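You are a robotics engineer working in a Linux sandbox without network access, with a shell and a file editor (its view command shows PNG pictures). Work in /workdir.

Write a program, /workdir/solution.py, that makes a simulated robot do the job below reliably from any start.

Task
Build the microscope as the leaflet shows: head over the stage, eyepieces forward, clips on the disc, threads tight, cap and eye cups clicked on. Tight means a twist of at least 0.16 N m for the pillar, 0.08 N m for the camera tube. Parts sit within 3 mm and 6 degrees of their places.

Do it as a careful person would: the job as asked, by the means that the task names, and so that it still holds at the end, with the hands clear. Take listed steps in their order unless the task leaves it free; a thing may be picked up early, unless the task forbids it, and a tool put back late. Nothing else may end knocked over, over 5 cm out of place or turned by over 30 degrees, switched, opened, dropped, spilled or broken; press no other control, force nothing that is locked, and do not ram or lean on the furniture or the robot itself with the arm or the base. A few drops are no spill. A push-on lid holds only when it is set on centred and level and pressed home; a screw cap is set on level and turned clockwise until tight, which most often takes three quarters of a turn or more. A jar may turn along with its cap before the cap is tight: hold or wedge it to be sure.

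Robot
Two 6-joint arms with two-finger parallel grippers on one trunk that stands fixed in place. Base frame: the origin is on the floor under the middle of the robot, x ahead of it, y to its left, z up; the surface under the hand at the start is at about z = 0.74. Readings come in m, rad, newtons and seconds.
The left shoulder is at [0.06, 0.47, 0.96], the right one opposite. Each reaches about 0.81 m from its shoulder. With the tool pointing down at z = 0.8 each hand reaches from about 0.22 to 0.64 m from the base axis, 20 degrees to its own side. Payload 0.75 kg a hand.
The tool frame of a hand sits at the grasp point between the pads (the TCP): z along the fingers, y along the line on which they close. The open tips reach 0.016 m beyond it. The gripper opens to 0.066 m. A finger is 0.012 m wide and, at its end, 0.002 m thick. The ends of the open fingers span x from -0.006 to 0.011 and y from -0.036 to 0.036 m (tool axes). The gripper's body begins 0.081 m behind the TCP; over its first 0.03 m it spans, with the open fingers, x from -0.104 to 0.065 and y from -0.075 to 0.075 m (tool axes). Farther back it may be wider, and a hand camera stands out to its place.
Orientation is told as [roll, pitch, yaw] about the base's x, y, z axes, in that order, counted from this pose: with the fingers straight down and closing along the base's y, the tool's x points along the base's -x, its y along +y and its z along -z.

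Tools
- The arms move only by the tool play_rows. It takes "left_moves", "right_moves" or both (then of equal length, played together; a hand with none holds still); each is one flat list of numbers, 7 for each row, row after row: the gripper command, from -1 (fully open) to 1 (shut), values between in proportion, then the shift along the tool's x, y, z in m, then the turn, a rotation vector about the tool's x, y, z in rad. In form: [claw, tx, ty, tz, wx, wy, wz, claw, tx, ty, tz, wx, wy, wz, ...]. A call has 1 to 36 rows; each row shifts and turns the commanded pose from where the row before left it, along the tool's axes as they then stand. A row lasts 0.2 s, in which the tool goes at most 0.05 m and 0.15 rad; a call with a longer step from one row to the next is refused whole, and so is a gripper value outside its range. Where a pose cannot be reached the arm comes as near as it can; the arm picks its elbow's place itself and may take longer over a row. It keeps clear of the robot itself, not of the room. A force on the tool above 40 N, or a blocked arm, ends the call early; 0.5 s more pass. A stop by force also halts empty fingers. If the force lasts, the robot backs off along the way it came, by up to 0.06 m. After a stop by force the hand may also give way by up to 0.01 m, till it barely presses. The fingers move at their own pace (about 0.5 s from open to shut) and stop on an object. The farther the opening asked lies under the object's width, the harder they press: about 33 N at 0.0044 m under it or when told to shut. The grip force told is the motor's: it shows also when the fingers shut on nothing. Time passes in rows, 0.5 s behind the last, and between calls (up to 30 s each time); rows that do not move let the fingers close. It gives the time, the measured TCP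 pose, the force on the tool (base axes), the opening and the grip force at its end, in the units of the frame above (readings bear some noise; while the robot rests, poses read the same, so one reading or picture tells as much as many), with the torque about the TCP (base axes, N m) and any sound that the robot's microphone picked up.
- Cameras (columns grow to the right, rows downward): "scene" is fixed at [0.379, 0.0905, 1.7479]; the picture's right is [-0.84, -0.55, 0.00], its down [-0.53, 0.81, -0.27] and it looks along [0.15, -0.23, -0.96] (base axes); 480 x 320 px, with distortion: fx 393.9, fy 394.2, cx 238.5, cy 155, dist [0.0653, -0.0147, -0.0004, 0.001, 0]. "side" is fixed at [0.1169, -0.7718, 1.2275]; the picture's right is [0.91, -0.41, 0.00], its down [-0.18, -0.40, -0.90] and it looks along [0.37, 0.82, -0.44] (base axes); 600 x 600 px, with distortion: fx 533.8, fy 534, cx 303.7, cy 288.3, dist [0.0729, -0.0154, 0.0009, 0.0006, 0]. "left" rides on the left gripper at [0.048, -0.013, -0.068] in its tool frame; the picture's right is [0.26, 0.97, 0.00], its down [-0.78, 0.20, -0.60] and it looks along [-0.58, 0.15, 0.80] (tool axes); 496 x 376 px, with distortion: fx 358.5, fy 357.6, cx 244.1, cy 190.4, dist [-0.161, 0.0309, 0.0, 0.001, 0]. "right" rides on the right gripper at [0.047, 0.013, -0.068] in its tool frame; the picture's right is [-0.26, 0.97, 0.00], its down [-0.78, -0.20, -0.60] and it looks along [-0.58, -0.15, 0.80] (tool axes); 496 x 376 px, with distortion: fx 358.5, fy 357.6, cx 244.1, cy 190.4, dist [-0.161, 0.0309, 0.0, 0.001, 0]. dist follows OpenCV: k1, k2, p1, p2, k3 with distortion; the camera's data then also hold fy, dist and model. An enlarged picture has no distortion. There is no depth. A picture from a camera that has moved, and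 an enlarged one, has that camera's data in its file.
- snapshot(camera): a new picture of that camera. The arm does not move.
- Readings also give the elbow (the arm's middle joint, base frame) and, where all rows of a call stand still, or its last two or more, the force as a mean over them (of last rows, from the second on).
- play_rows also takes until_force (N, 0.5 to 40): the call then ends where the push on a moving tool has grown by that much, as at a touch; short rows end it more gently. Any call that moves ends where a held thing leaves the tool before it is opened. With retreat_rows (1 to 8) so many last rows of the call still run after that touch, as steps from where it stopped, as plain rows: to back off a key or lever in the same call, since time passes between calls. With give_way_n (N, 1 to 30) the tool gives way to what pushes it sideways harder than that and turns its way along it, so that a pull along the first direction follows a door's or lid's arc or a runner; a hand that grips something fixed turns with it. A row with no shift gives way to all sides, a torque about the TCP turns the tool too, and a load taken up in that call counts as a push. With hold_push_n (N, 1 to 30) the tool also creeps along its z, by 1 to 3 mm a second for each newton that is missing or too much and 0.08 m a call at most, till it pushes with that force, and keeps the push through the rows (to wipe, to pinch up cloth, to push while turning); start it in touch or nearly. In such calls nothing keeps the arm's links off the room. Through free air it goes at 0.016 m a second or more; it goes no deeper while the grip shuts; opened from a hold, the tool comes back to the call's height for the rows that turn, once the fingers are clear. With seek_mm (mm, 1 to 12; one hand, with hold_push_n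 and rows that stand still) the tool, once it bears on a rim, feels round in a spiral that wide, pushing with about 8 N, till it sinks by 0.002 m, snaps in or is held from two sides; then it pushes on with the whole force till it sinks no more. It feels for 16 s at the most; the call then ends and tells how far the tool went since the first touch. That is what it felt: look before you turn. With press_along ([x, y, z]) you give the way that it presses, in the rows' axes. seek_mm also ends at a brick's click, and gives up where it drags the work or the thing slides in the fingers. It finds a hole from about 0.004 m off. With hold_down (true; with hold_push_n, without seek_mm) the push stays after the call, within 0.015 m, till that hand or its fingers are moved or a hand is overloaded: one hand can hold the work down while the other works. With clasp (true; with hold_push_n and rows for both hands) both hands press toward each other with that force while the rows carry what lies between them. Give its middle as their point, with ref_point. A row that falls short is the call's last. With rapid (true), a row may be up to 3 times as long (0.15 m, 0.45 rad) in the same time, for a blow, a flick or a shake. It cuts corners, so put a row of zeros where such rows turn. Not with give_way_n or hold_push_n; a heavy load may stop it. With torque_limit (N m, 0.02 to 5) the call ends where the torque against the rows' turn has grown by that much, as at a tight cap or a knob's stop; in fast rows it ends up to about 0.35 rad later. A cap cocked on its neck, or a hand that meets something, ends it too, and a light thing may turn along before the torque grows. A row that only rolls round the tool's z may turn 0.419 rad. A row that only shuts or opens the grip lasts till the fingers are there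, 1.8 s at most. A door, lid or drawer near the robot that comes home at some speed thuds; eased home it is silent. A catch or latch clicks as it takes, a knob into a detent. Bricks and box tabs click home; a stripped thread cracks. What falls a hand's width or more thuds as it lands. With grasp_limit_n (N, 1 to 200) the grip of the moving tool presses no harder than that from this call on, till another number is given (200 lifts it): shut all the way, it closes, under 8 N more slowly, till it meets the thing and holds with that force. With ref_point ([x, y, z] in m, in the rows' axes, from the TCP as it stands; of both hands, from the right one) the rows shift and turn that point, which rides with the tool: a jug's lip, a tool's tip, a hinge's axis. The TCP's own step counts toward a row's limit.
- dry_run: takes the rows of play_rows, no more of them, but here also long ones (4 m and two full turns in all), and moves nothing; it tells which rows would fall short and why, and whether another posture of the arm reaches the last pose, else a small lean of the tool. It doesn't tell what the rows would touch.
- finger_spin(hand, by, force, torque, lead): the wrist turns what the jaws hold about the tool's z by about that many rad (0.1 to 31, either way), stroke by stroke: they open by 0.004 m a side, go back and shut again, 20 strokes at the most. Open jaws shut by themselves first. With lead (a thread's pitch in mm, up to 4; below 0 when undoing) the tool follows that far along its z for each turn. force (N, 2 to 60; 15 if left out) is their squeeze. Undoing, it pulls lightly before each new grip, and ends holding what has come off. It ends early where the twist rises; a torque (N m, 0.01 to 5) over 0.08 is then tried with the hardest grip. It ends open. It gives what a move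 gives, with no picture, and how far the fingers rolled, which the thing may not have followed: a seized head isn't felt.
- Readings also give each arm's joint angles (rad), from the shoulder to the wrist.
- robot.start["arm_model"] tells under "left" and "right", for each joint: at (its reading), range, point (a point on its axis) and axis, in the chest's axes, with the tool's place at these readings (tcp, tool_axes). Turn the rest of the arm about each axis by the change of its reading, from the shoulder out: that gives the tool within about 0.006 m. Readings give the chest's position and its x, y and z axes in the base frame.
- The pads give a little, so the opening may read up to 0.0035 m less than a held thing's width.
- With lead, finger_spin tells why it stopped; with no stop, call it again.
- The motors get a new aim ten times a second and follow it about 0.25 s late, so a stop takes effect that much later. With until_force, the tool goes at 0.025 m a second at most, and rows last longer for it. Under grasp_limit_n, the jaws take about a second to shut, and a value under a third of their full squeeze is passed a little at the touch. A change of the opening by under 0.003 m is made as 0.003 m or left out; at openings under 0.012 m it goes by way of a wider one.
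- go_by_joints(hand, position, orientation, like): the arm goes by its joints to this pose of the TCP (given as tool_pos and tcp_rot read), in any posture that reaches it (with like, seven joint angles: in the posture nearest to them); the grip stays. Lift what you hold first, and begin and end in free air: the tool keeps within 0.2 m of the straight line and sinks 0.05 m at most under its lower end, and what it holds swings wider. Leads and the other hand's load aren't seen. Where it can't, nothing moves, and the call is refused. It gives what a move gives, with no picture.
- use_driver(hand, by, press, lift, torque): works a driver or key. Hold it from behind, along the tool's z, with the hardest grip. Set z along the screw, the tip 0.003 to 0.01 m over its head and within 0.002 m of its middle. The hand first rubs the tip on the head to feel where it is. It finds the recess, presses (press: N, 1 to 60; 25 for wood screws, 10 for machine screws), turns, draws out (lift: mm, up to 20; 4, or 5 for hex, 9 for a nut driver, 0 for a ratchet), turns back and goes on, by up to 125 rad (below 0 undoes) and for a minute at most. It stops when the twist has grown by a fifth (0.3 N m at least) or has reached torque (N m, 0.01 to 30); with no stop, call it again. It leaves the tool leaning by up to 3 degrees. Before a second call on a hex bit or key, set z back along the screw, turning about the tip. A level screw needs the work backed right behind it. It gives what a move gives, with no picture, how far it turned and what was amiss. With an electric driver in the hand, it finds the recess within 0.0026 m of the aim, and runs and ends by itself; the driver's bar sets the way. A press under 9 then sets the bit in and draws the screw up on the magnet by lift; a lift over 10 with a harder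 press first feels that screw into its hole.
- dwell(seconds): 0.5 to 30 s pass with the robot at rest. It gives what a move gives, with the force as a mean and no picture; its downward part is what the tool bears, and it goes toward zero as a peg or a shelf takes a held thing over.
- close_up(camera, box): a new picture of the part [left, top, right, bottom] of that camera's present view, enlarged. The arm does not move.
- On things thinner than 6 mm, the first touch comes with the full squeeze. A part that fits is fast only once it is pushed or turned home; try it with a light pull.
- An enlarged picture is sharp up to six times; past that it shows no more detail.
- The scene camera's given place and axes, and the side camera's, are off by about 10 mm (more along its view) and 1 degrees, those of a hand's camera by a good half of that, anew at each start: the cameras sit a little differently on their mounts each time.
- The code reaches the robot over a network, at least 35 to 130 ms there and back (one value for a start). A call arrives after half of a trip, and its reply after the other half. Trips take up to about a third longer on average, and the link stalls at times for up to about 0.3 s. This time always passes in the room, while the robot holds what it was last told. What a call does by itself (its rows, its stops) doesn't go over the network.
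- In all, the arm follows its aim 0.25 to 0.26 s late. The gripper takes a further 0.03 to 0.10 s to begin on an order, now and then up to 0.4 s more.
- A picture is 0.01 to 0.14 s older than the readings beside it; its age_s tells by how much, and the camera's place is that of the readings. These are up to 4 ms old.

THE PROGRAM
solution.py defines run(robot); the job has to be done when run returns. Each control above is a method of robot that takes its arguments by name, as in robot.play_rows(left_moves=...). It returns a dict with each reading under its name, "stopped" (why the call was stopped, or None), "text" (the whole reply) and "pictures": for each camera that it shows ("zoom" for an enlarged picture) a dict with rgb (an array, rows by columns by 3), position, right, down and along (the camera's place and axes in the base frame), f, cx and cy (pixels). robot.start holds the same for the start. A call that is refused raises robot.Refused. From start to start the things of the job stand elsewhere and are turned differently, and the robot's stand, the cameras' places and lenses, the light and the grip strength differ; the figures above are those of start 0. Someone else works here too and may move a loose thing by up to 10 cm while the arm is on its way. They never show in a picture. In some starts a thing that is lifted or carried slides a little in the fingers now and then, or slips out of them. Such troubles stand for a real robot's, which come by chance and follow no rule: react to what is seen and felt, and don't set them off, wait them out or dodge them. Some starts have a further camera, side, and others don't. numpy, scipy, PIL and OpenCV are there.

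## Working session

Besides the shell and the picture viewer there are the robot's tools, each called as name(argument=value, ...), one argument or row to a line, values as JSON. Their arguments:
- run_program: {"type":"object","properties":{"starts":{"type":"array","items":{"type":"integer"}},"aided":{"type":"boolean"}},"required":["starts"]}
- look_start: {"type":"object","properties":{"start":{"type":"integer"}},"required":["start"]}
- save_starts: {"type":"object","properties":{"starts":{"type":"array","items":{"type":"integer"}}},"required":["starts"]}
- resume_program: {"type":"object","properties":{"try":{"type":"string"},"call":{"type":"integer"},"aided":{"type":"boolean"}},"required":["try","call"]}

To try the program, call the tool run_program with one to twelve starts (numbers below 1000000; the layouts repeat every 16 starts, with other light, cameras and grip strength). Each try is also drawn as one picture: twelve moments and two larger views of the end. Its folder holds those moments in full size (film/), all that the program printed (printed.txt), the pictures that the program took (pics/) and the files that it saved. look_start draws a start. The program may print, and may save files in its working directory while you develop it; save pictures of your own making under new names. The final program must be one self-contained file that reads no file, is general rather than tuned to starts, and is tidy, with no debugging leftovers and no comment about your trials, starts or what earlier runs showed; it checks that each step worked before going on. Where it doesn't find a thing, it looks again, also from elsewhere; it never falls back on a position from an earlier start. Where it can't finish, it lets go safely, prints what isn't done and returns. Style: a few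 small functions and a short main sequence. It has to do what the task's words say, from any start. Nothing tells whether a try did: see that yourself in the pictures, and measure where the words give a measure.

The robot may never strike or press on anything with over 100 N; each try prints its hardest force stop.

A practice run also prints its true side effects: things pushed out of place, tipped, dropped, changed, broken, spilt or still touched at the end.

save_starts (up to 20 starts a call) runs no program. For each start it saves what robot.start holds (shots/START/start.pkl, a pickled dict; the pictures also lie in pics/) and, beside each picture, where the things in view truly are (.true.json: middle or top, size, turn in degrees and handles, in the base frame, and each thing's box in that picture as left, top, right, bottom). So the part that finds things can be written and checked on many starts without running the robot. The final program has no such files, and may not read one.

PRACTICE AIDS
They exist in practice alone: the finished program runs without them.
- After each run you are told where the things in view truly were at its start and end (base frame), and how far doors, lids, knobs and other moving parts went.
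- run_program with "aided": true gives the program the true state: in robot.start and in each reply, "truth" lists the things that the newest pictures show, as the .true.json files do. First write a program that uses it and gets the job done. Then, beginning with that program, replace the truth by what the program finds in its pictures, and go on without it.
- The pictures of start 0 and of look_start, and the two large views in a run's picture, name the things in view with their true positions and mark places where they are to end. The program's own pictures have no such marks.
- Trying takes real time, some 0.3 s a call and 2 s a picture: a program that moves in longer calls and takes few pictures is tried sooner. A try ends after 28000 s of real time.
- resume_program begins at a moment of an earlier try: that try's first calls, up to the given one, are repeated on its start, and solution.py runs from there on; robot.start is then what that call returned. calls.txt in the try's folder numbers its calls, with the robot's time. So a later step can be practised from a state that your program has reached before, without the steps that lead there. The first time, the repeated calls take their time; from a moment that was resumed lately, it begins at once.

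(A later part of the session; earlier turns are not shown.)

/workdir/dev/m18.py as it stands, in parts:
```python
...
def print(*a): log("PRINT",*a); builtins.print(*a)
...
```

```bash
cd /workdir && python - <<'EOF'
import numpy as np
# true end middles (mm) and turns of the four tries of the final file
E={82:dict(base=(560,58,-81),disc=(532,55),clipR=(538,14,98),clipL=(526,94,-81),pillar=(631,69),arm=(575,61,-82),head=(521,53,-81),tube=(546,57),cupL=(470,75),cupR=(479,16)),
85:dict(base=(554,-78,-89),disc=(526,-79),clipR=(527,-118,90),clipL=(525,-38,-89),pillar=(626,-76),arm=(570,-76,-90),head=(515,-77,-89),tube=(541,-76),cupL=(467,-48),cupR=(469,-108)),
86:dict(base=(537,-33,-94),disc=(509,-31),clipR=(506,-71,86),clipL=(512,10,-93),pillar=(609,-37),arm=(553,-33,-94),head=(498,-30,-94),tube=(524,-32),cupL=(453,3),cupR=(449,-57)),
87:dict(base=(487,-80,-91),disc=(459,-80),clipR=(458,-120,90),clipL=(459,-40,-91),pillar=(558,-81),arm=(502,-81,-90),head=(447,-80,-90),tube=(473,-80),cupL=(400,-50),cupR=(400,-110))}
N=dict(disc=(-28,0),clipR=(-28,-40),clipL=(-28,40),pillar=(72,0),arm=(16,0),head=(-39,0),tube=(-13,0),cupL=(-86.5,30),cupR=(-86.5,-30))
for s,e in E.items():
    a=np.radians(e['base'][2]+90); R=np.array([[np.cos(a),np.sin(a)],[-np.sin(a),np.cos(a)]])
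    d={k:np.linalg.norm(R@(np.array(e[k][:2])-e['base'][:2])-N[k]) for k in N}
    t=[abs((e[k][2]-e['base'][2]+90)%180-90) for k in ('clipR','clipL','arm','head')]
    print(s,'worst shift %.1f mm (%s)'%(max(d.values()),max(d,key=d.get)),'worst turn',max(t),'deg')
EOF
```

```text
82 worst shift 1.6 mm (tube) worst turn 1 deg
85 worst shift 2.2 mm (tube) worst turn 1 deg
86 worst shift 1.2 mm (clipL) worst turn 1 deg
87 worst shift 1.8 mm (cupL) worst turn 1 deg
```

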